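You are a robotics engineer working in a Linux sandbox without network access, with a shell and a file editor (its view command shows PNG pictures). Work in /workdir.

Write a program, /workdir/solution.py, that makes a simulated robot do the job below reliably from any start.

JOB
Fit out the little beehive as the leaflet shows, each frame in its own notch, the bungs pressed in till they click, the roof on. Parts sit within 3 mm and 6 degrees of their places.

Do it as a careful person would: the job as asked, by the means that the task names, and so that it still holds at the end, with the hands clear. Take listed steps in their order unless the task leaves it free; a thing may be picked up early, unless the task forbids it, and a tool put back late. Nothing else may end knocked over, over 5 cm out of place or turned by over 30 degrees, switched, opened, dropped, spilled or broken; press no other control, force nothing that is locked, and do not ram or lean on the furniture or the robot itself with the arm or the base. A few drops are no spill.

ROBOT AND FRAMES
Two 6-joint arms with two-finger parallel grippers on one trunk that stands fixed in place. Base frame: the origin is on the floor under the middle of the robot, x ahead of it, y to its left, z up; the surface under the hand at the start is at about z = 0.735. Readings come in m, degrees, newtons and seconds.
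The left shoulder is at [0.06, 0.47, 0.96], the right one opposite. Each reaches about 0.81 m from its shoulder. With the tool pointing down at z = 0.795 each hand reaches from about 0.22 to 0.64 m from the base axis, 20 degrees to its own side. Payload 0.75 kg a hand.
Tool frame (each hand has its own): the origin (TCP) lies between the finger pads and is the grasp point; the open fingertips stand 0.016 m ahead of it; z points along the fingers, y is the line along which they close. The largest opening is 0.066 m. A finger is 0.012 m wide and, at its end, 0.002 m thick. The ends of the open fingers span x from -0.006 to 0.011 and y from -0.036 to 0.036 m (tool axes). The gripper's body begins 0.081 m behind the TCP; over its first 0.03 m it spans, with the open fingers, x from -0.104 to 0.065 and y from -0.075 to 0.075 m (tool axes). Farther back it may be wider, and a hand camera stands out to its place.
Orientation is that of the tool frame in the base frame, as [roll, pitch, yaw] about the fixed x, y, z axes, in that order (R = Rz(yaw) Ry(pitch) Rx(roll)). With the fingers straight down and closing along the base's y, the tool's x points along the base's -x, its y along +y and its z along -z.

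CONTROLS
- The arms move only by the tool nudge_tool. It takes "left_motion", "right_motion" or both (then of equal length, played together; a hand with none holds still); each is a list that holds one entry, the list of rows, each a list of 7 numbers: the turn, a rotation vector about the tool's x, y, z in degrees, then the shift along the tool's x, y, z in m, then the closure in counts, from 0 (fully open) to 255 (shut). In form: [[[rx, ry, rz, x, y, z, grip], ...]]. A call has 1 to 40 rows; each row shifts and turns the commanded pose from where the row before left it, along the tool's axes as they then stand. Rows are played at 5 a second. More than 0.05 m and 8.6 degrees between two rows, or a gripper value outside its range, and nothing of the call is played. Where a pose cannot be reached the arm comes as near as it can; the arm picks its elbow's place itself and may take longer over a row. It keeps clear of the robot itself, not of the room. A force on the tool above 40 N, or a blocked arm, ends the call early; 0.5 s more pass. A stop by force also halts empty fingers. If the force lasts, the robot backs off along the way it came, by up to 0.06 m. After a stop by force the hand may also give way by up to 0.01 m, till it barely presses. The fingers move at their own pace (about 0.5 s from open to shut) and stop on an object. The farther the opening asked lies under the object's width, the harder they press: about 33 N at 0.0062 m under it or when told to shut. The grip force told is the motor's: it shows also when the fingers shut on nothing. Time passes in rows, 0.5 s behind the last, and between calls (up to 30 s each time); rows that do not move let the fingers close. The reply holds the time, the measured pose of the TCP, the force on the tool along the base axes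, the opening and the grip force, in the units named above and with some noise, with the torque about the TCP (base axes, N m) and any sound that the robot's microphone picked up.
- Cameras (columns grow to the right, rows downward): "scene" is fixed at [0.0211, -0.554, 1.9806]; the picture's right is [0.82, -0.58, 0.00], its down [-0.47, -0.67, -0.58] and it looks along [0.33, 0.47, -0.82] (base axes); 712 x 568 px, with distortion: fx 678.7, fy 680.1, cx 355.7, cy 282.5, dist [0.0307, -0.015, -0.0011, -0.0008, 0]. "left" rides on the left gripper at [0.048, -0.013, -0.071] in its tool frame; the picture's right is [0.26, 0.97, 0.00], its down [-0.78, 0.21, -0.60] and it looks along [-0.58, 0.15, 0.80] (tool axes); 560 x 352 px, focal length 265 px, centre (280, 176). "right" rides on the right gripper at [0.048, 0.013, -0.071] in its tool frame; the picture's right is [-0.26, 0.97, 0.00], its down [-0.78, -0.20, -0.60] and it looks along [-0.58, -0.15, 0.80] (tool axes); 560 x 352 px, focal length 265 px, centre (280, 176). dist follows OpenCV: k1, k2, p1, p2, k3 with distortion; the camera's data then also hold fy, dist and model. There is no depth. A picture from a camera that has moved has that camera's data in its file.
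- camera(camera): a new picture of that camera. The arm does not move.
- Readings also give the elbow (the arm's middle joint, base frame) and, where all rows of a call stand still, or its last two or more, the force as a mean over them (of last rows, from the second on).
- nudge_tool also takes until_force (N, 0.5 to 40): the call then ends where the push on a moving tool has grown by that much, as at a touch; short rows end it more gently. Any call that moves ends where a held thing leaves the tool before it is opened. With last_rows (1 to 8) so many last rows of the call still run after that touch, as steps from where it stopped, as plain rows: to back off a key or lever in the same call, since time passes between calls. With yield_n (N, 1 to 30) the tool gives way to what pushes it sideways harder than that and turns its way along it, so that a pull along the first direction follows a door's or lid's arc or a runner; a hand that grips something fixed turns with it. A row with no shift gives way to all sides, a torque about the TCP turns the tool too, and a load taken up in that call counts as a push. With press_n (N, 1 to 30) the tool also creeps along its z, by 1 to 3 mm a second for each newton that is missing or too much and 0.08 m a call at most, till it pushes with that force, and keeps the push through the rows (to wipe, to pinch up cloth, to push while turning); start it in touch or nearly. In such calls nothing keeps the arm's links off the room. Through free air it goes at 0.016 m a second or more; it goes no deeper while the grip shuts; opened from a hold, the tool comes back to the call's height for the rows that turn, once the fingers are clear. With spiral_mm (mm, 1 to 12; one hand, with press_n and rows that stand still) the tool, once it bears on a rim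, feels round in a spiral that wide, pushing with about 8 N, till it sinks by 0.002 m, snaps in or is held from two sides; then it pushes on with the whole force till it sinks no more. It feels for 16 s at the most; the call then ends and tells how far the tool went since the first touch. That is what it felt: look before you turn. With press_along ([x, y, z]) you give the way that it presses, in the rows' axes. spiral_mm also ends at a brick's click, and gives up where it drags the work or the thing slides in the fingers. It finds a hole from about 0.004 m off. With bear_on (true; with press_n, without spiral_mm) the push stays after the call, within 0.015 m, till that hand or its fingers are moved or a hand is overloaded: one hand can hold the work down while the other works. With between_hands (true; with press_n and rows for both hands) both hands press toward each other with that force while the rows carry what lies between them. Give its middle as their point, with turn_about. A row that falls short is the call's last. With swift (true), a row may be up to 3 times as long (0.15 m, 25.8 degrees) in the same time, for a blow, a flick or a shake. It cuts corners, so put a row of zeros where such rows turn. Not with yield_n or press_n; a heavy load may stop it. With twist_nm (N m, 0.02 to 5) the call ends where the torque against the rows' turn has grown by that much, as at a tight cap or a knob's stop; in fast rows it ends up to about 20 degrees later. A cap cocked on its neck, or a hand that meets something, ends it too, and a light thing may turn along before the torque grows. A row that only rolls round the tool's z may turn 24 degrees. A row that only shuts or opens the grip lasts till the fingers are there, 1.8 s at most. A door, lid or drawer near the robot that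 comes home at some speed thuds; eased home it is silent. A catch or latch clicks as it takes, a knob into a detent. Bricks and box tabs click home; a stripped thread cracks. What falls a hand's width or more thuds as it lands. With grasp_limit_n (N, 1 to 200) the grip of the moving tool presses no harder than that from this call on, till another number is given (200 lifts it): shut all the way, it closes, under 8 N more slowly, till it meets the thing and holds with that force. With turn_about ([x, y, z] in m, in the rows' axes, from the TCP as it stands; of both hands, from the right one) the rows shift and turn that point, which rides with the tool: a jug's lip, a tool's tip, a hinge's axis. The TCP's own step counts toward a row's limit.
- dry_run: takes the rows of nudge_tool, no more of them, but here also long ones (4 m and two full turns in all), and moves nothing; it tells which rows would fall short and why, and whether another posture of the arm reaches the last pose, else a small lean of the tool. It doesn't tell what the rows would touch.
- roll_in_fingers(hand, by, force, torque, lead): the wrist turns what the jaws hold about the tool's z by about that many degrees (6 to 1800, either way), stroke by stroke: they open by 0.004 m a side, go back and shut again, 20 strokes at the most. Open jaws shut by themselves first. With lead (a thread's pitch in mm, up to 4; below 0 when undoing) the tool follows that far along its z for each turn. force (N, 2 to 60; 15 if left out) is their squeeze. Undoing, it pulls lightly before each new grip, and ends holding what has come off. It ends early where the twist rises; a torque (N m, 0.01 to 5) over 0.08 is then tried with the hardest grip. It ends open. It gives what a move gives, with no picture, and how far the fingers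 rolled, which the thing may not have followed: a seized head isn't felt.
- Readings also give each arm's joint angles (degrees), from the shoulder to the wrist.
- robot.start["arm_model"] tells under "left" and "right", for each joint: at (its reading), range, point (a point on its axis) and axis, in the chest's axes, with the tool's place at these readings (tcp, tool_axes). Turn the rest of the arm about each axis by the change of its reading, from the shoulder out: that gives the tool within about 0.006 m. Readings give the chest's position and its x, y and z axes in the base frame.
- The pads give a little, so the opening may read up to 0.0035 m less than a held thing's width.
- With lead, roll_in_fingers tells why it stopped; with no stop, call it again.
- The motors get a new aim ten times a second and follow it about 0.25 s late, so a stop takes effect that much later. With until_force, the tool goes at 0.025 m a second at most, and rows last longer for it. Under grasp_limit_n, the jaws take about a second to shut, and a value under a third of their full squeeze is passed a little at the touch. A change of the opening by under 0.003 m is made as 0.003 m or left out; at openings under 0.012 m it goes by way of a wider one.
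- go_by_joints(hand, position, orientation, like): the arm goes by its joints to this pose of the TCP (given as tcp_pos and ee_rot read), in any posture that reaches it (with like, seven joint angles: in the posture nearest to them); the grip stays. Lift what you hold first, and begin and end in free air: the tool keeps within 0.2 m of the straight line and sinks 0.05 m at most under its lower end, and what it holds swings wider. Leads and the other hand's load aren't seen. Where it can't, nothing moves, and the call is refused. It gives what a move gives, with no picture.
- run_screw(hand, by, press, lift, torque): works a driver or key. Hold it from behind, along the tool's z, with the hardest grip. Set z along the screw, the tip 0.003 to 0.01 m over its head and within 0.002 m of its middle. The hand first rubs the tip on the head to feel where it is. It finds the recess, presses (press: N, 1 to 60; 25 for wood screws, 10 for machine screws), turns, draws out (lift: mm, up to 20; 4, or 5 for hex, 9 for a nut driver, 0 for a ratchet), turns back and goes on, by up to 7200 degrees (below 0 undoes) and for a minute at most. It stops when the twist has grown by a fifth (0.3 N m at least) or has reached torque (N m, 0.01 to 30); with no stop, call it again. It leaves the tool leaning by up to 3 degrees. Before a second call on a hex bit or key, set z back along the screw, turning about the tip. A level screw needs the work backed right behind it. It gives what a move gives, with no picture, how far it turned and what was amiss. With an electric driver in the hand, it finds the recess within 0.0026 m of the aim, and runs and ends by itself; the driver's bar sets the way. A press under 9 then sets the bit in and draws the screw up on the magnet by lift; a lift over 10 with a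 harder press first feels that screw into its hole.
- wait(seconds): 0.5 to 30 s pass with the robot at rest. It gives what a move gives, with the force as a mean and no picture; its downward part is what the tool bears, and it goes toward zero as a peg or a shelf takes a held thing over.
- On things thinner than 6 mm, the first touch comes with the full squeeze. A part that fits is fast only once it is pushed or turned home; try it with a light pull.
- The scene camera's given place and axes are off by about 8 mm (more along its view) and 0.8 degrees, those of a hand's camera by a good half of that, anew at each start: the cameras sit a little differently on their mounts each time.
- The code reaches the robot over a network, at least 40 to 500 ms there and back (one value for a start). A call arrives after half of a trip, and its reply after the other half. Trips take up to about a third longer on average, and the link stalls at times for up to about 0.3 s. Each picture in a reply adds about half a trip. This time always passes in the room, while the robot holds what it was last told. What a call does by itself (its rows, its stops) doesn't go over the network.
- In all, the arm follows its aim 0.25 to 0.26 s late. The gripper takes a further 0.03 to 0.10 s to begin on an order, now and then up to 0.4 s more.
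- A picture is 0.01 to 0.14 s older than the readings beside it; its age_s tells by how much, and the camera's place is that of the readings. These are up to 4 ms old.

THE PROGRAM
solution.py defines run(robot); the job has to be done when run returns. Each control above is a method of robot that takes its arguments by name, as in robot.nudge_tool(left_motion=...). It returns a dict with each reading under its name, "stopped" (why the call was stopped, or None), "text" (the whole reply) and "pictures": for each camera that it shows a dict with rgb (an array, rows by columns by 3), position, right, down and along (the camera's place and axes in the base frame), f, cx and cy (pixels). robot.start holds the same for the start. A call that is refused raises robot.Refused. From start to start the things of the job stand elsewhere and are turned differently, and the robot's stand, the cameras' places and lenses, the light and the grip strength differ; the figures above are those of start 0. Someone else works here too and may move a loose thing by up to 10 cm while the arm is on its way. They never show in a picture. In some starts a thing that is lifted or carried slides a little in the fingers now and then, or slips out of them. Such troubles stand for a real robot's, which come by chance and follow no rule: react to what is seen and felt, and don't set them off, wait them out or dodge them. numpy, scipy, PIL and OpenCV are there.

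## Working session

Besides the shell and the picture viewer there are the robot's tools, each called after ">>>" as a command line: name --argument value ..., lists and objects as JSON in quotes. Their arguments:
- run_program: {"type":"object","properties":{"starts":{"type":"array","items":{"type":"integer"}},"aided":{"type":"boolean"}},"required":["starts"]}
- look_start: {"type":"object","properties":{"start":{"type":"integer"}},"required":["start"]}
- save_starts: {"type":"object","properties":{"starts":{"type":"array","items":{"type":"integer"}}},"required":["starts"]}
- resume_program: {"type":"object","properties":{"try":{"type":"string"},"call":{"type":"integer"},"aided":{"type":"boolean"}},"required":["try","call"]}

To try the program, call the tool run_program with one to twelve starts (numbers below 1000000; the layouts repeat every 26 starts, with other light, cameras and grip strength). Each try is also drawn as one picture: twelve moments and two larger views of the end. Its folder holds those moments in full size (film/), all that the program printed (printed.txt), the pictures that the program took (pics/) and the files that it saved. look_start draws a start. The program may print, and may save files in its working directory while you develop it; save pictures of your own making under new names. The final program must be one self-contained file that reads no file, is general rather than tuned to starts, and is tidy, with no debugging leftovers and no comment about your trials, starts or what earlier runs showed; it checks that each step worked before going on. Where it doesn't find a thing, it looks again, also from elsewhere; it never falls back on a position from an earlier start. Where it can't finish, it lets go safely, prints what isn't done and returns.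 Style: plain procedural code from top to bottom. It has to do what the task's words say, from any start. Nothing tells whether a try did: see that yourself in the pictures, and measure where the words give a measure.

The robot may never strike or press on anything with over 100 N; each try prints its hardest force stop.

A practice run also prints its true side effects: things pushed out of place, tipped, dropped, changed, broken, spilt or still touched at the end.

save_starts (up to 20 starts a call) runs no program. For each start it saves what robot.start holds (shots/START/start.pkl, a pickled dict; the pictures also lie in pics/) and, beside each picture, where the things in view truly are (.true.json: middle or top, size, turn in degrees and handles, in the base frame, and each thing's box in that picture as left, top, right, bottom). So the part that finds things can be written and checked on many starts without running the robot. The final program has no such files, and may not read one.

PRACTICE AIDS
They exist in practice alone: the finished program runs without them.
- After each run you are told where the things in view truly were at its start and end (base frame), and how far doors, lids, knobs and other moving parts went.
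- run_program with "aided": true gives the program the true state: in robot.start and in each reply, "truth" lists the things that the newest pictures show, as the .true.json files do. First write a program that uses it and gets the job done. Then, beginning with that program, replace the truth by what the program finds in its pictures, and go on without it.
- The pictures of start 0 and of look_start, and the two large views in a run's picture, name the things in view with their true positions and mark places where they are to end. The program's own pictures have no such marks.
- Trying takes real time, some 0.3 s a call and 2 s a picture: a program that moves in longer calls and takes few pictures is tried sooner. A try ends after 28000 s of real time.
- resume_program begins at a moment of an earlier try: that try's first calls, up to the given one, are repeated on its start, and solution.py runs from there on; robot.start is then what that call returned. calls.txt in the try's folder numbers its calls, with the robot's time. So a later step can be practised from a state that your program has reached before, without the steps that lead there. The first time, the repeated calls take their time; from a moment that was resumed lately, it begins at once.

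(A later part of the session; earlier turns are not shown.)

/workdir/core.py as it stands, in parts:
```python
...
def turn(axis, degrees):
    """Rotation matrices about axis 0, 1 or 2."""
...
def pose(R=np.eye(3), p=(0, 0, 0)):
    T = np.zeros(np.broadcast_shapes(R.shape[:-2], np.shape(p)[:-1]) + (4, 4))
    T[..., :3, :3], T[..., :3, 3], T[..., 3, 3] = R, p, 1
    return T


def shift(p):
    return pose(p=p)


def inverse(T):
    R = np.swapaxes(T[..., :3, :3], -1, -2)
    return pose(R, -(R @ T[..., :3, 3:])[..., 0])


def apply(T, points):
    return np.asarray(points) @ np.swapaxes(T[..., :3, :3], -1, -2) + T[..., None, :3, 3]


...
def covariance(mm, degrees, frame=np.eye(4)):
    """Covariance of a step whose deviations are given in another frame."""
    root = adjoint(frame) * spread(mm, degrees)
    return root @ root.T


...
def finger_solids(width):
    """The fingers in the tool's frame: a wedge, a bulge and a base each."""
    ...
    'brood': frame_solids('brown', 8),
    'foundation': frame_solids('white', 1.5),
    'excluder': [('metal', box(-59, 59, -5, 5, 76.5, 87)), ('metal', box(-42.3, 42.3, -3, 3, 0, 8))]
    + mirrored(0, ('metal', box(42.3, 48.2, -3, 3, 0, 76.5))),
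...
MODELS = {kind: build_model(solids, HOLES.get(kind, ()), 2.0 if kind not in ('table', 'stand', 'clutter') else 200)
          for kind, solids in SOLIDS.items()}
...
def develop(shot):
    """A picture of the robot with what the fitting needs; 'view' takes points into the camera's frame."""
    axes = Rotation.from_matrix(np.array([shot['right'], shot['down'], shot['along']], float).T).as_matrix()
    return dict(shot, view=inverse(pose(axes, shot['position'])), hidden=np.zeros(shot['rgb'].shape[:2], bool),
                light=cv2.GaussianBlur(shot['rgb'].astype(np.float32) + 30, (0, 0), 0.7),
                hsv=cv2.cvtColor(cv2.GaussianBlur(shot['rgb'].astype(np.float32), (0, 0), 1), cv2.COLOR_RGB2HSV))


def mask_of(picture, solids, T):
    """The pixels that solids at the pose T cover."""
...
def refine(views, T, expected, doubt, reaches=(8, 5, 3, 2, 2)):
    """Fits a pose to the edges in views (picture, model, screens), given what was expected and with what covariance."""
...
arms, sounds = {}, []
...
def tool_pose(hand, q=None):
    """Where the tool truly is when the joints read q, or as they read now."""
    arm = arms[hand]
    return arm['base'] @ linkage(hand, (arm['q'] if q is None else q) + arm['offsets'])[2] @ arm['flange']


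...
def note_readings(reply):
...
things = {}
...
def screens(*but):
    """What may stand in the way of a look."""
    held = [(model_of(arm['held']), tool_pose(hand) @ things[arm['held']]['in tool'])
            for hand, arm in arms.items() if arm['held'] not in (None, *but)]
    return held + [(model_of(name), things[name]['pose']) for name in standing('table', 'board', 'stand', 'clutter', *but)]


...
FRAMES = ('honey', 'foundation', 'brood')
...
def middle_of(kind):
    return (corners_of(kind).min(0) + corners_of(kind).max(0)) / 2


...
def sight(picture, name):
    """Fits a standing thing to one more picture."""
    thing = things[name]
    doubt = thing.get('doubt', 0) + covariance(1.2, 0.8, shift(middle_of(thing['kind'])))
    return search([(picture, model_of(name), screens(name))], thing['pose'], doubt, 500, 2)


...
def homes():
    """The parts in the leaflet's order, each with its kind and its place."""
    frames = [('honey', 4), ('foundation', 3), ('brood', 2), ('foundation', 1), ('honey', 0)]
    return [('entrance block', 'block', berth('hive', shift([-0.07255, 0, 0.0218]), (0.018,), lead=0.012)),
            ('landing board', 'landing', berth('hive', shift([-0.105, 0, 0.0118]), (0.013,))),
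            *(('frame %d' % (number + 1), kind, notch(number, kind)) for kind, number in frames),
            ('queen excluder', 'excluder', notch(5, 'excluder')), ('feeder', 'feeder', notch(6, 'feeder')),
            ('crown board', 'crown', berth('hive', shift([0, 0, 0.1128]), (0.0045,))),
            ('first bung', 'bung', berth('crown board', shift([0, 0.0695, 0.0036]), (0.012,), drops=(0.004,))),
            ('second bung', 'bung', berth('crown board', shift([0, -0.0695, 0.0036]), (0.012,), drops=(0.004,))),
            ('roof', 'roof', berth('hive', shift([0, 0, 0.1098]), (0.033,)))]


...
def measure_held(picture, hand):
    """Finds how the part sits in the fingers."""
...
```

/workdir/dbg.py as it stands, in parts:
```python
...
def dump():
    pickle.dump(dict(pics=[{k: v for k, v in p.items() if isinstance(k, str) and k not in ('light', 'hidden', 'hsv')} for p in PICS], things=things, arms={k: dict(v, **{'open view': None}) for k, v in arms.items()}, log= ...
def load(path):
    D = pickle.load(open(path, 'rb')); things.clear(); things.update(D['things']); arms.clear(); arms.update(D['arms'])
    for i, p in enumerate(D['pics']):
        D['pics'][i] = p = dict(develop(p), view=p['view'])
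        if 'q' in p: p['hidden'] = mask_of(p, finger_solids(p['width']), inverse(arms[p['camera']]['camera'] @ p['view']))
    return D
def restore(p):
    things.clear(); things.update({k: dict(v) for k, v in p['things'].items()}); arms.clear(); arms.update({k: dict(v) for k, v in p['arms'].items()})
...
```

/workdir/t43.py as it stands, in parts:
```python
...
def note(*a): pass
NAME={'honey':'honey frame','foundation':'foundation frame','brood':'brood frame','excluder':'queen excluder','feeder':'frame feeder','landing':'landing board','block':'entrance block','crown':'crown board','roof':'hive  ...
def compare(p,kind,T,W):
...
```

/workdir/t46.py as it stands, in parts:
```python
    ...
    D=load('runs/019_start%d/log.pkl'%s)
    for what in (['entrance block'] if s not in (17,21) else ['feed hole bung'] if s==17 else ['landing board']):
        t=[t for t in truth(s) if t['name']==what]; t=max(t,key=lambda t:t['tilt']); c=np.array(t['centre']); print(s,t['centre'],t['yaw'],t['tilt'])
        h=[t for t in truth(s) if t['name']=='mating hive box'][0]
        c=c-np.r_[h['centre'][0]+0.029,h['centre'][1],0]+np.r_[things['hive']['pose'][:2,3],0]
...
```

View /workdir/v/m.png

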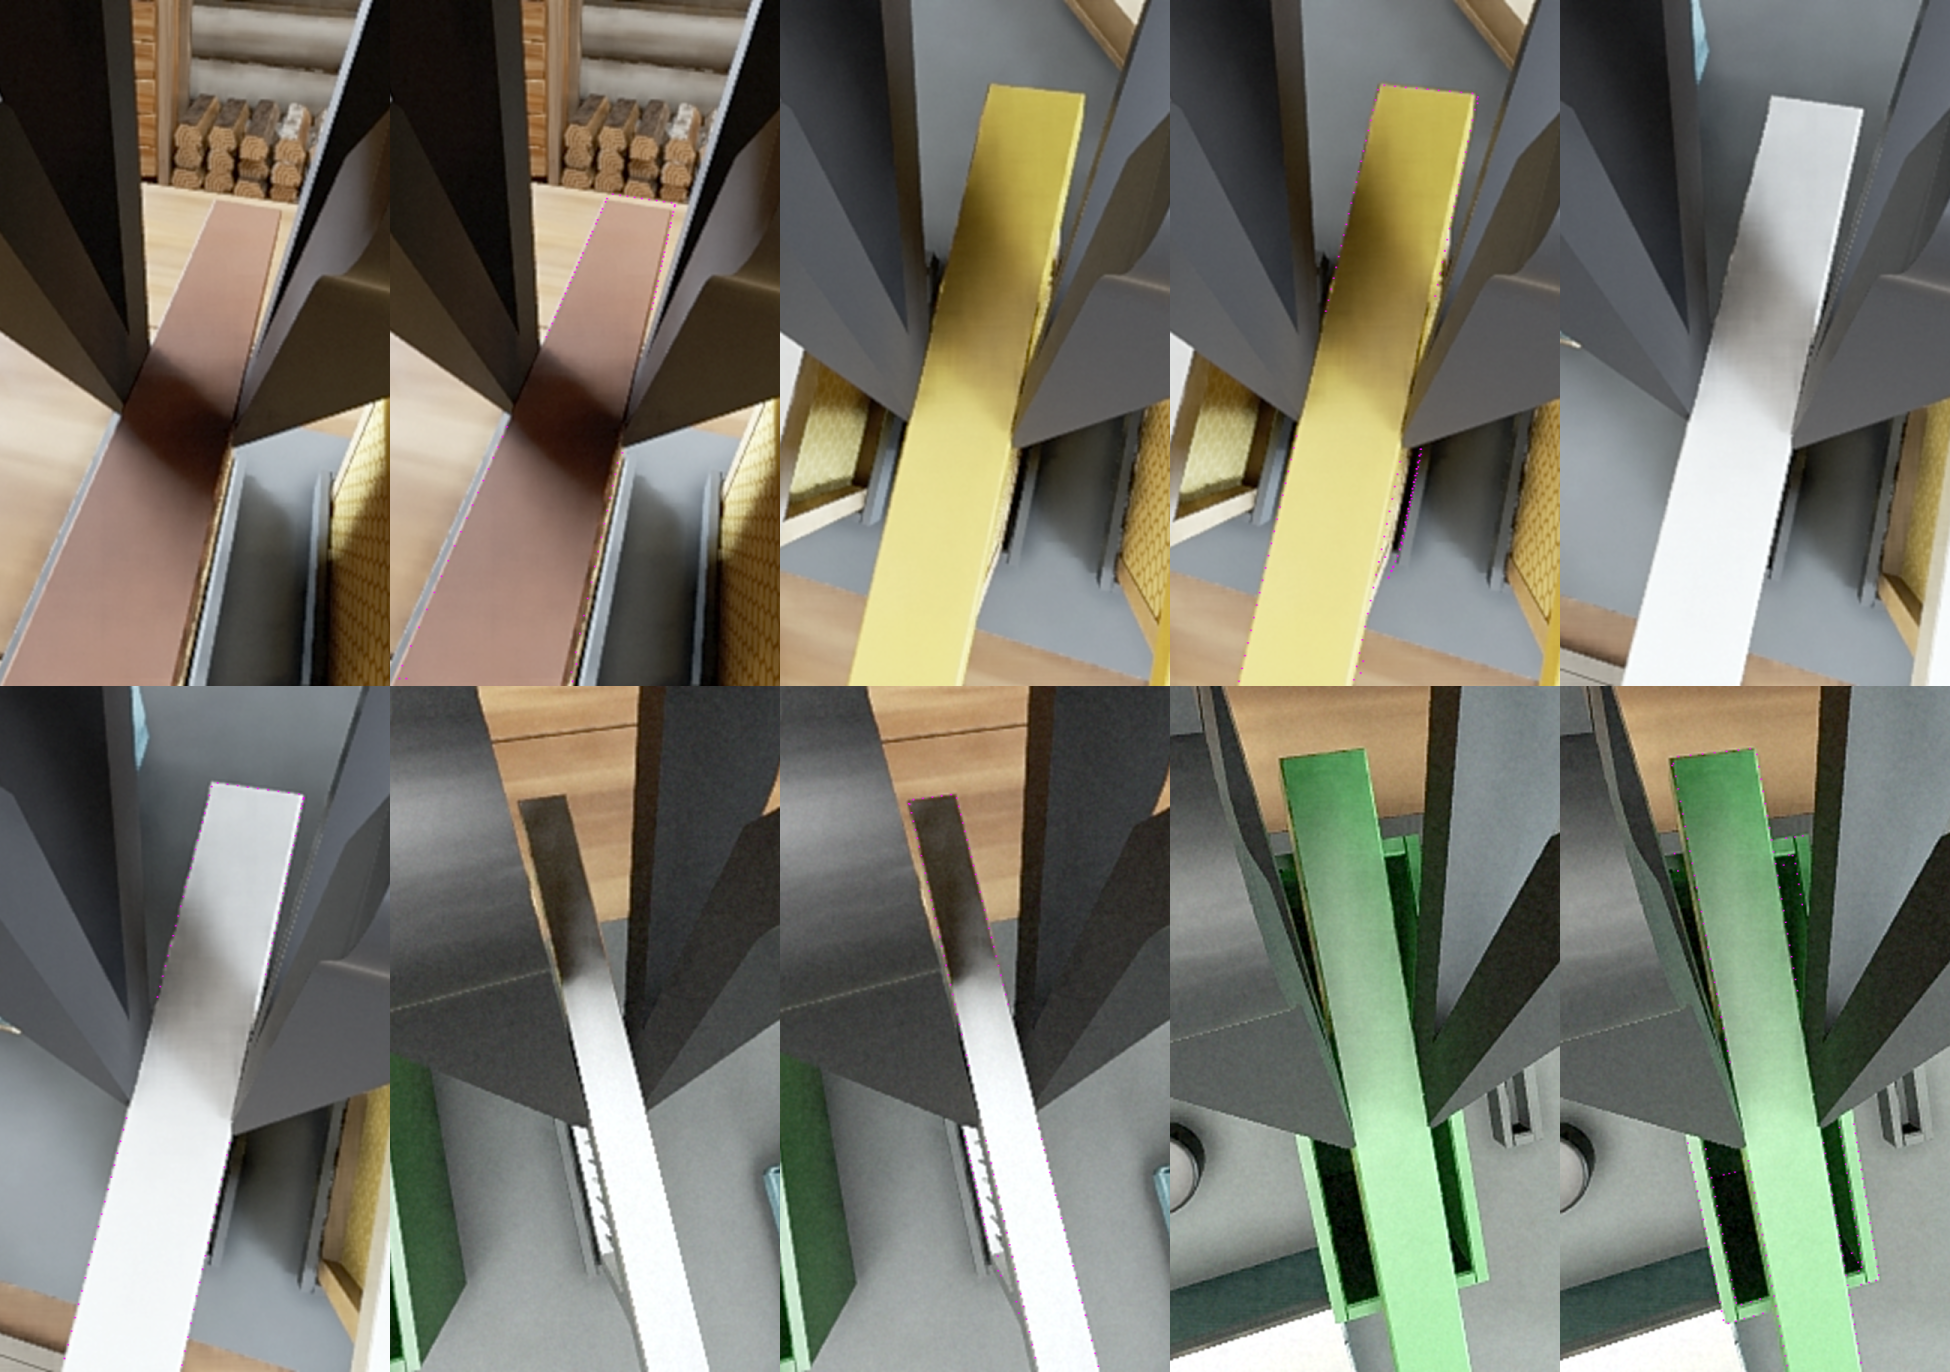

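```bash
cd /workdir && cat > t48.py <<'E'
# extracts take/put sequences (before picture, closing pose, held pictures) into v/seq.pkl
import sys,glob
exec(open('core.py').read()); exec(open('dbg.py').read())
out=[]
for path in sorted(glob.glob('runs/03[23]_*/log.pkl')):
    D=pickle.load(open(path,'rb')); P=D['pics']; n=0; seen={}
    for k in range(1,len(P)):
        p=P[k]
        if 'q' not in p: continue
        h=p['camera']; name=p['arms'][h]['held']
        if name and not P[k-1]['arms'][h]['held'] and P[k-1]['camera']==h:
            seen[name]=seen.get(name,0)+1
            if seen[name]>2: continue
            close=[l for l in D['log'] if P[k-1]['call']<l['call']<=p['call'] and h+'_motion' in l['k'] and l['k'][h+'_motion'][0][0][6]==255][0]
            j=k
            while j<len(P) and P[j]['arms'][h]['held']==name and j<k+5: j+=1
            out.append(dict(run=path,name=name,hand=h,before=P[k-1],close=close['r'],pics=P[k:j])); n+=1
    print(path,n)
pickle.dump(out,open('v/seq.pkl','wb'))
E
python3 t48.py; ls -la v/seq.pkl
cat > t49.py <<'E'
import sys
src=open('core.py').read()
for a in sys.argv[1:]:
    x,y=a.split('=>'); assert x in src,x; src=src.replace(x,y)
exec(src); exec(open('dbg.py').read())
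def note(*a): pass
NAME={'honey':'honey frame','foundation':'foundation frame','brood':'brood frame','excluder':'queen excluder','feeder':'frame feeder','landing':'landing board','block':'entrance block','crown':'crown board','roof':'hive roof','bung':'feed hole bung'}
def dev(p):
    restore(p); q=dict(develop(p),view=p['view']); q['hidden']=mask_of(q,finger_solids(p['width']),inverse(arms[p['camera']]['camera']@p['view'])); return q
rows={}
for S in pickle.load(open('v/seq.pkl','rb')):
    name,hand=S['name'],S['hand']; p=dev(S['before']); kind=things[name]['kind']
    if kind in('crown','roof','bung'): continue
    T=sight(p,name)['pose']; note_readings(S['close']); P=tool_pose(hand)
    state=dict(S['pics'][0]['things'][name]); state['in tool']=state['gripped']=seated_in(inverse(P)@T,state['in tool']) if 'seated_in' in src else state['in tool']
    for p in S['pics']:
        p=dev(p); things[name]=state
        try: measure_held(p,hand)
        except Trouble: print('fail',S['run'],p['call']); continue
        H=things['hive']['pose']; f=refine([(p,MODELS['hive'],screens('hive'))],H,H,covariance(0.8,0.25,inverse(p['view']@H)),(6,4,3,2,2))
        th=[t for t in p['truth'] if t['name']=='mating hive box']; ts=[t for t in p['truth'] if t['name']==NAME[kind]]
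        if f['count']<150 or f['score']<0.55 or not th or not ts: continue
        U=inverse(f['pose'])@tool_pose(hand)@state['in tool']
        if np.abs(U[:2,3]).max()>0.13: continue
        Ht=pose(turn(2,th[0]['yaw']+90),[*th[0]['centre'][:2],0.744])@shift([0.0291,0,0])
        c=apply(U,[middle_of(kind)])[0]; tc=apply(inverse(Ht),[t['centre'] for t in ts]); i=np.linalg.norm(tc-c,axis=1).argmin()
        e=(c-tc[i])*1000; tilt=np.degrees(np.arccos(U[2,2]))
        rows.setdefault('frame' if kind in FRAMES else kind,[]).append(np.r_[e,tilt-ts[i]['tilt']])
        if np.abs(e[:2]).max()>2.6: print('  ',S['run'][5:16],p['call'],name,e,'tilt %.1f'%tilt,ts[i]['tilt'])
for k,v in sorted(rows.items()):
    v=np.array(v); print('%-9s'%k,len(v),'mean',v.mean(0).round(1),'rms',np.sqrt((v**2).mean(0)).round(2))
E
export OMP_NUM_THREADS=1 OPENBLAS_NUM_THREADS=1; time python3 t49.py
```

```text
runs/032_start2/log.pkl 11
runs/032_start3/log.pkl 6
runs/032_start4/log.pkl 12
runs/032_start7/log.pkl 4
runs/032_start9/log.pkl 4
runs/033_start0/log.pkl 11
runs/033_start1/log.pkl 19
runs/033_start2/log.pkl 1
runs/033_start3/log.pkl 10
runs/033_start9/log.pkl 1
-rw-r--r-- 1 agent agent 225114171 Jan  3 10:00 v/seq.pkl
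   032_start4/ 187 frame 5 [ 2.89  0.41 -1.5 ] tilt 4.2 4
   032_start4/ 889 frame 1 [-0.07  2.92  0.98] tilt 5.2 2
   033_start0/ 219 entrance block [-2.78  0.06  2.71] tilt 2.9 1
   033_start0/ 387 frame 3 [ 2.48 -3.24 -0.51] tilt 2.6 1
   033_start0/ 704 frame 3 [-3.09  0.11  1.41] tilt 1.1 3
   033_start0/ 908 frame 1 [-0.   -3.42  2.3 ] tilt 6.1 0
   033_start0/ 918 frame 1 [ 0.71 -4.35  3.35] tilt 7.0 1
   033_start1/ 355 frame 3 [ 2.66 -0.51 -1.56] tilt 0.1 0
   033_start1/ 379 frame 3 [ 2.89  0.97 -1.34] tilt 0.4 1
   033_start1/ 421 frame 2 [2.65 0.38 3.25] tilt 0.5 0
   033_start1/ 438 frame 1 [2.75 3.19 3.02] tilt 1.0 3
   033_start3/ 431 queen excluder [-2.96  1.66 -5.71] tilt 0.7 1
   033_start3/ 440 queen excluder [-3.76  1.7  -5.6 ] tilt 1.4 1
   033_start3/ 451 queen excluder [-3.73  0.32 -5.09] tilt 0.4 1
block     21 mean [-0.3 -0.1 -2.   0.2] rms [0.82 0.42 2.34 0.81]
excluder  10 mean [-0.7  0.3 -3.9 -2.3] rms [2.08 0.93 4.1  3.2 ]
feeder    3 mean [ 0.9 -0.6 -0.7 -0.2] rms [0.99 0.64 0.86 1.45]
frame     157 mean [ 0.3  0.1 -0.   0. ] rms [1.13 0.9  1.45 1.32]
landing   7 mean [-0.1  0.  -0.   0.1] rms [0.42 0.45 0.52 0.41]
real	1m13.339s
user	1m10.344s
sys	0m3.058s
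```

```bash
cd /workdir && ls && wc -l src/*.py && cat mk.sh && cat src/a_geo.py src/b_models.py
```

```text
bundle.py
core.py
dbg.py
dyn.py
dyn2.py
dyn3.py
explore_head.py
fing.py
head2.py
head3.py
k0.py
kin.py
mk.sh
models.py
mont.py
pfit.py
pics
plot.py
runs
shots
show.py
solution.py
src
start0
t1.py
t10.py
t11.py
t12.py
t13.py
t14.py
t15.py
t16.py
t17.py
t18.py
t19.py
t2.py
t20.py
t21.py
t22.py
t23.py
t24.py
t25.py
t26.py
t27.py
t28.py
t3.py
t30.py
t31.py
t32.py
t33.py
t34.py
t35.py
t36.py
t37.py
t38.py
t4.py
t40.py
t41.py
t42.py
t43.py
t44.py
t45.py
t46.py
t47.py
t48.py
t49.py
t5.py
t6.py
t7.py
t8.py
t9.py
tr.py
truth.py
v
vis.py
vw.py
x1.py
x2.py
x3.py
x4.py
x5.py
x6.py
x7.py
x8.py
x9.py
xr.py
zoom.py
   87 src/a_geo.py
  155 src/b_models.py
  160 src/c_vision.py
  170 src/d_arm.py
  123 src/e_space.py
  153 src/f_look.py
  272 src/g_find.py
  191 src/h_plan.py
  248 src/i_move.py
   95 src/j_job.py
 1654 total
#!/bin/bash
# mk.sh [extra run file]: concatenates src parts
cd /workdir
cat src/[a-y]_*.py > core.py
if [ -n "$1" ]; then cat core.py dbg.py "$@" > solution.py; else cat core.py src/z_run.py > solution.py; fi
python3 -c "import ast;ast.parse(open('solution.py').read())"
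"""Fits out the little beehive with two arms, guided by the cameras.

Every thing of the kit is a set of convex solids whose edges are fitted to the pictures. The hive
serves to calibrate both arms; then each part is found, gripped, measured in the fingers, put in
its place and checked there. Lengths are in m, those of the solids in mm, angles in degrees.
"""
import itertools

import cv2
import numpy as np
from scipy.optimize import lsq_linear
from scipy.spatial import ConvexHull, KDTree
from scipy.spatial.transform import Rotation

random = np.random.default_rng(1)
X, Y, Z = np.eye(3)


# ---------------------------------------------------------------- poses

def turn(axis, degrees):
    """Rotation matrices about axis 0, 1 or 2."""
    angle = np.radians(degrees)
    i, j = (axis + 1) % 3, (axis + 2) % 3
    R = np.zeros(np.shape(angle) + (3, 3))
    R[..., axis, axis] = 1
    R[..., i, i] = R[..., j, j] = np.cos(angle)
    R[..., j, i], R[..., i, j] = np.sin(angle), -np.sin(angle)
    return R


def pose(R=np.eye(3), p=(0, 0, 0)):
    T = np.zeros(np.broadcast_shapes(R.shape[:-2], np.shape(p)[:-1]) + (4, 4))
    T[..., :3, :3], T[..., :3, 3], T[..., 3, 3] = R, p, 1
    return T


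def shift(p):
    return pose(p=p)


def inverse(T):
    R = np.swapaxes(T[..., :3, :3], -1, -2)
    return pose(R, -(R @ T[..., :3, 3:])[..., 0])


def apply(T, points):
    return np.asarray(points) @ np.swapaxes(T[..., :3, :3], -1, -2) + T[..., None, :3, 3]


def as_pose(step):
    """The pose of a step: a shift and a rotation vector in radians."""
    return pose(Rotation.from_rotvec(step[..., 3:]).as_matrix(), step[..., :3])


def as_step(T):
    return np.concatenate([T[..., :3, 3], Rotation.from_matrix(T[..., :3, :3]).as_rotvec()], -1)


def adjoint(T):
    """Carries a small step in the frame T over into the frame that T is given in."""
    R = T[:3, :3]
    return np.block([[R, np.cross(T[:3, 3], R.T).T], [0 * R, R]])


def spread(mm, degrees):
    """Standard deviations of a step."""
    return np.r_[np.broadcast_to(mm, 3) / 1000, np.radians(np.broadcast_to(degrees, 3))]


def covariance(mm, degrees, frame=np.eye(4)):
    """Covariance of a step whose deviations are given in another frame."""
    root = adjoint(frame) * spread(mm, degrees)
    return root @ root.T


def between(start, end, count):
    """Poses along the straight way from start to end, the start left out."""
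    return start @ as_pose(np.linspace(0, 1, count + 1)[1:, None] * as_step(inverse(start) @ end))


def apart(A, B):
    """Distance and angle between two poses."""
    step = as_step(inverse(A) @ B)
    return np.linalg.norm(step[..., :3], axis=-1), np.degrees(np.linalg.norm(step[..., 3:], axis=-1))


# ---------------------------------------------------------------- shapes of the kit

def box(x0, x1, y0, y1, z0, z1):
    return np.array([[x, y, z] for x in (x0, x1) for y in (y0, y1) for z in (z0, z1)], float)


def bevelled(x0, x1, y0, y1, z0, z1, by):
    return np.vstack([box(x0, x1, y0, y1, z0, z1 - by), box(x0 + by, x1 - by, y0 + by, y1 - by, z0, z1)])


def rounded(x0, x1, y0, y1, z0, z1, by):
    return np.vstack([box(x0, x1, y0 + by, y1 - by, z0 + by, z1 - by), box(x0 + by, x1 - by, y0, y1, z0 + by, z1 - by),
                      box(x0 + by, x1 - by, y0 + by, y1 - by, z0, z1)])


def ring(x, y, z, radius, count=24):
    angle = np.arange(count) * 2 * np.pi / count
    return np.c_[x + radius * np.cos(angle), y + radius * np.sin(angle), np.full(count, z)]


def turned(x, y, profile, count=24):
    return np.vstack([ring(x, y, z, radius, count) for z, radius in profile])


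def mirrored(axis, *solids):
    flip = 1 - 2 * np.eye(3)[axis]
    return list(solids) + [(stuff, corners * flip) for stuff, corners in solids]


NOTCHES = [(97, 19.1), (63, 19.1), (29, 19.1), (-5, 19.1), (-39, 19.1), (-66, 11.1), (-95, 15.1)]


def hive_solids():
    """The hive: x leads from its entrance to its back, z up from its feet."""
    solids = [('teal', box(-66, 66, -127, 127, 13.6, 23.4)), ('teal', rounded(-85, -60, -40.2, 40.2, 12, 21.8, 2)),
              ('black', box(-66.3, -66, -20, 20, 21.8, 33.8))]
    solids += mirrored(0, ('teal', box(59.9, 66, -114.9, 114.9, 23.4, 116.1)),
                       ('wood', box(49.8, 59.9, -114.9, 114.9, 23.4, 98.9)))
    solids += mirrored(1, ('teal', box(-66, 66, 114.9, 127, 23.4, 116.1)),
                       ('metal', box(-81.6, -66, 25.8, 31, 21.8, 39.8)),
                       ('metal', box(-81.6, -79.1, 18, 25.8, 21.8, 39.8)),
                       ('wood', rounded(-124.2, -60, 19.9, 36.2, 2, 11.8, 2)),
                       ('peg', turned(-101, 28, [(11.8, 2.9), (23.8, 2.9), (24.9, 2)], 12)),
                       *mirrored(0, ('wood', box(48, 62.5, 100.5, 116.8, 0, 13.6))))
    edges = [114.9] + [y + side * width / 2 for y, width in NOTCHES for side in (1, -1)] + [-114.9]
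    for high, low in zip(edges[::2], edges[1::2]):
        crest = box(49.8, 59.9, low + (low > -114), high - (high < 114), 115, 117)
        solids += mirrored(0, ('wood', np.vstack([box(49.8, 59.9, low, high, 98.9, 115), crest])))
    return solids


def frame_solids(bar, comb):
    return [(bar, box(-59, 59, -9, 9, 71, 82)), ('comb', box(-39, 39, -comb, comb, 7, 71)),
            ('wood', box(-39, 39, -8, 8, 0, 7))] + mirrored(0, ('wood', box(39, 45.5, -8, 8, 0, 71)))


def holder_solids(x, y, height):
    return (mirrored(1, ('holder', box(-x, x, y - 3.3, y, 0, height)))
            + mirrored(0, ('holder', box(x - 3.3, x, 3.3 - y, y - 3.3, 0, height))))


def finger_solids(width):
    """The fingers in the tool's frame: a wedge, a bulge and a base each."""
    wedge = np.array([[8, 0.36, 16.2], [-1.55, 0.1, 15.6], [8, 1.85, 16.2], [-1.55, 1.6, 15.6],
                      [21, 7, -47], [-27.5, 7.2, -57], [21, 28.8, -47], [-27.5, 33, -57]])
    bulge = turned(14.5, -51.4, [(7.8, 12.9), (25, 12.9)], 16)[:, [0, 2, 1]]
    aside = Y * width * 500
    return mirrored(1, ('wedge', wedge + aside), ('bulge', bulge + aside), ('base', box(-25, 24, 8, 25, -68, -54) + aside))


HAND_BODY = [('rail', box(-27, 30, -75, 75, -111, -81)), ('motor', box(-30, 30, -25, 25, -215, -111)),
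             ('bracket', box(-65, -30, -14, 14, -135, -112)), ('camera', box(30, 65, -25, 25, -90, -62)),
             ('block', apply(pose(turn(1, 25), [-82.5, 0, -104.6]), box(-22, 22, -22, 22, -30, 0)))]
SOLIDS = {
    'hive': hive_solids(),
    'block': [('red', box(-6, 6, -25, 25, 8, 30)), ('red', bevelled(-6, 6, -13, 13, 30, 44, 1))]
    + mirrored(1, ('red', box(-6, 6, 6, 25, 0, 8))),
    'landing': [('yellow', box(-19.5, 19.5, -40, 40, 0, 7.6)), ('yellow', bevelled(-19.5, -9.5, -18, 18, 7.6, 19.6, 1))],
    'honey': frame_solids('yellow', 8),
    'brood': frame_solids('brown', 8),
    'foundation': frame_solids('white', 1.5),
    'excluder': [('metal', box(-59, 59, -5, 5, 76.5, 87)), ('metal', box(-42.3, 42.3, -3, 3, 0, 8))]
    + mirrored(0, ('metal', box(42.3, 48.2, -3, 3, 0, 76.5))),
    'feeder': [('green', box(-59, 59, -7, 7, 73.3, 84))] + mirrored(1, ('green', box(-46.8, 46.8, 13.8, 17, 0, 72.2)))
    + mirrored(0, ('green', box(43.6, 46.8, -13.8, 13.8, 0, 72.2))),
    'crown': [('wood', box(-66, 66, -127, 127, 3.9, 10.6)), ('wood', box(-57.6, 57.6, -7, 7, 10.6, 27.8))]
    + mirrored(0, ('wood', box(57.6, 66, -127, 127, 10.6, 30)))
    + mirrored(1, ('wood', box(-57.6, 57.6, 118.4, 127, 10.6, 30)), ('wood', box(-47.5, 47.5, 94, 113, 0, 3.9))),
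    'bung': [('black', turned(0, 0, [(7, 14), (20.8, 14), (22, 12.8)])), ('cork', turned(0, 0, [(0, 7.5), (1.5, 9), (7, 9)]))],
    'roof': [('teal', bevelled(-8, 8, -45, 45, 38.3, 58.2, 1.5)), ('tin', box(-75.7, 75.7, -136.7, 136.7, 33, 38.3)),
             ('teal', box(-75.7, 75.7, -136.7, 136.7, 0, 33))],
    'frame holder': holder_solids(50, 12.8, 12),
    'excluder holder': holder_solids(51.6, 6.6, 10),
    'board': [('grey', box(-175, 155, -440, 440, -9, 0))],
    'table': [('wood', box(-2000, 2000, -2000, 2000, -500, -9))],
    'stand': [('black', box(-500, 180, -650, 650, 0, 840))],
    'leaflet': [('paper', box(0, 150, -235, 235, 0, 305))],
    'clutter': [('any', box(-400, 300, -700, 700, 0, 95))],
}
HOLES = {'landing': [ring(4, y, 7.6, 3.55, 16) for y in (-28, 28)], 'crown': [ring(0, y, 10.6, 9.4) for y in (-69.5, 69.5)]}


def build_model(solids, holes=(), gap=2.0):
    """Points along those edges of the solids that can show, and the solids' bounding planes."""
    planes, edges = [], [(a, b, Z, Z, -1) for hole in holes for a, b in zip(hole, np.roll(hole, 1, 0))]
    for number, (_, corners) in enumerate(solids):
        hull = ConvexHull(corners)
        faces = hull.equations
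        planes.append(faces[np.unique(faces.round(4) + 0.0, axis=0, return_index=True)[1]])
        for face, neighbours in enumerate(hull.neighbors):
            for corner, other in enumerate(neighbours):
                if other > face and faces[face, :3] @ faces[other, :3] < 0.9999:
                    ends = corners[np.delete(hull.simplices[face], corner)]
                    edges.append((*ends, faces[face, :3], faces[other, :3], number))
    start, end, first, second, solid = map(np.array, zip(*edges))
    length = np.linalg.norm(end - start, axis=1)
    count = np.maximum(1, np.round(length / gap)).astype(int)
    edge = np.repeat(np.arange(len(edges)), count)
    points = start[edge] + (end - start)[edge] * np.concatenate([(np.arange(n) + 0.5) / n for n in count])[:, None]
    first, second, solid = first[edge], second[edge], solid[edge]
    most = max(map(len, planes))
    planes = np.array([np.resize(faces, (most, 4)) for faces in planes])

    # An edge is gone where a solid of the same stuff continues one of its faces, or where it is buried.
    ways = np.array([first - second, second - first, first + second])
    inside = np.array([(planes[..., :3] @ (points + 0.2 * way).T + planes[..., 3:]).max(1) < 0 for way in ways])
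    inside &= np.arange(len(solids))[:, None] != solid
    beside = np.where(inside.any(1), inside.argmax(1), -1)
    filled = (beside >= 0).sum(0)
    stuff = np.array([name for name, _ in solids] + ['hole'])
    keep = (solid < 0) | (filled % 2 == 0) | ((filled == 1) & (stuff[beside[:2].max(0)] != stuff[solid]))
    outward = ways[np.where(beside[2] < 0, 2, np.where(beside[0] < 0, 0, 1)), np.arange(len(points))]
    samples = dict(points=points / 1000, along=((end - start) / count[:, None])[edge] / 1000, outward=outward / 4000,
                   first=first, second=second, stuff=stuff[solid], convex=(filled == 0) & (solid >= 0),
                   smooth=(solid >= 0) & ((first * second).sum(1) > 0.85))
    return dict({key: value[keep] for key, value in samples.items()}, planes=planes * [1, 1, 1, 0.001],
                boxes=np.array([[corners.min(0), corners.max(0)] for _, corners in solids]) / 1000)


def surface_points(solids, gap):
    """The solids' corners, and points on their faces about gap apart."""
    points = []
    for _, corners in solids:
        triangles = corners[ConvexHull(corners).simplices]
        count = int(2 * np.ptp(corners, axis=0).max() / gap) + 1
        shares = np.array([(i, j, count - i - j) for i in range(count + 1) for j in range(count + 1 - i)]) / count
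        dense = np.vstack([corners, *(shares @ triangles)])
        points += [corners[::len(corners) // 12 + 1], dense[np.unique(np.round(dense / gap), axis=0, return_index=True)[1]]]
    return np.unique(np.vstack(points), axis=0) / 1000


MODELS = {kind: build_model(solids, HOLES.get(kind, ()), 2.0 if kind not in ('table', 'stand', 'clutter') else 200)
          for kind, solids in SOLIDS.items()}
```

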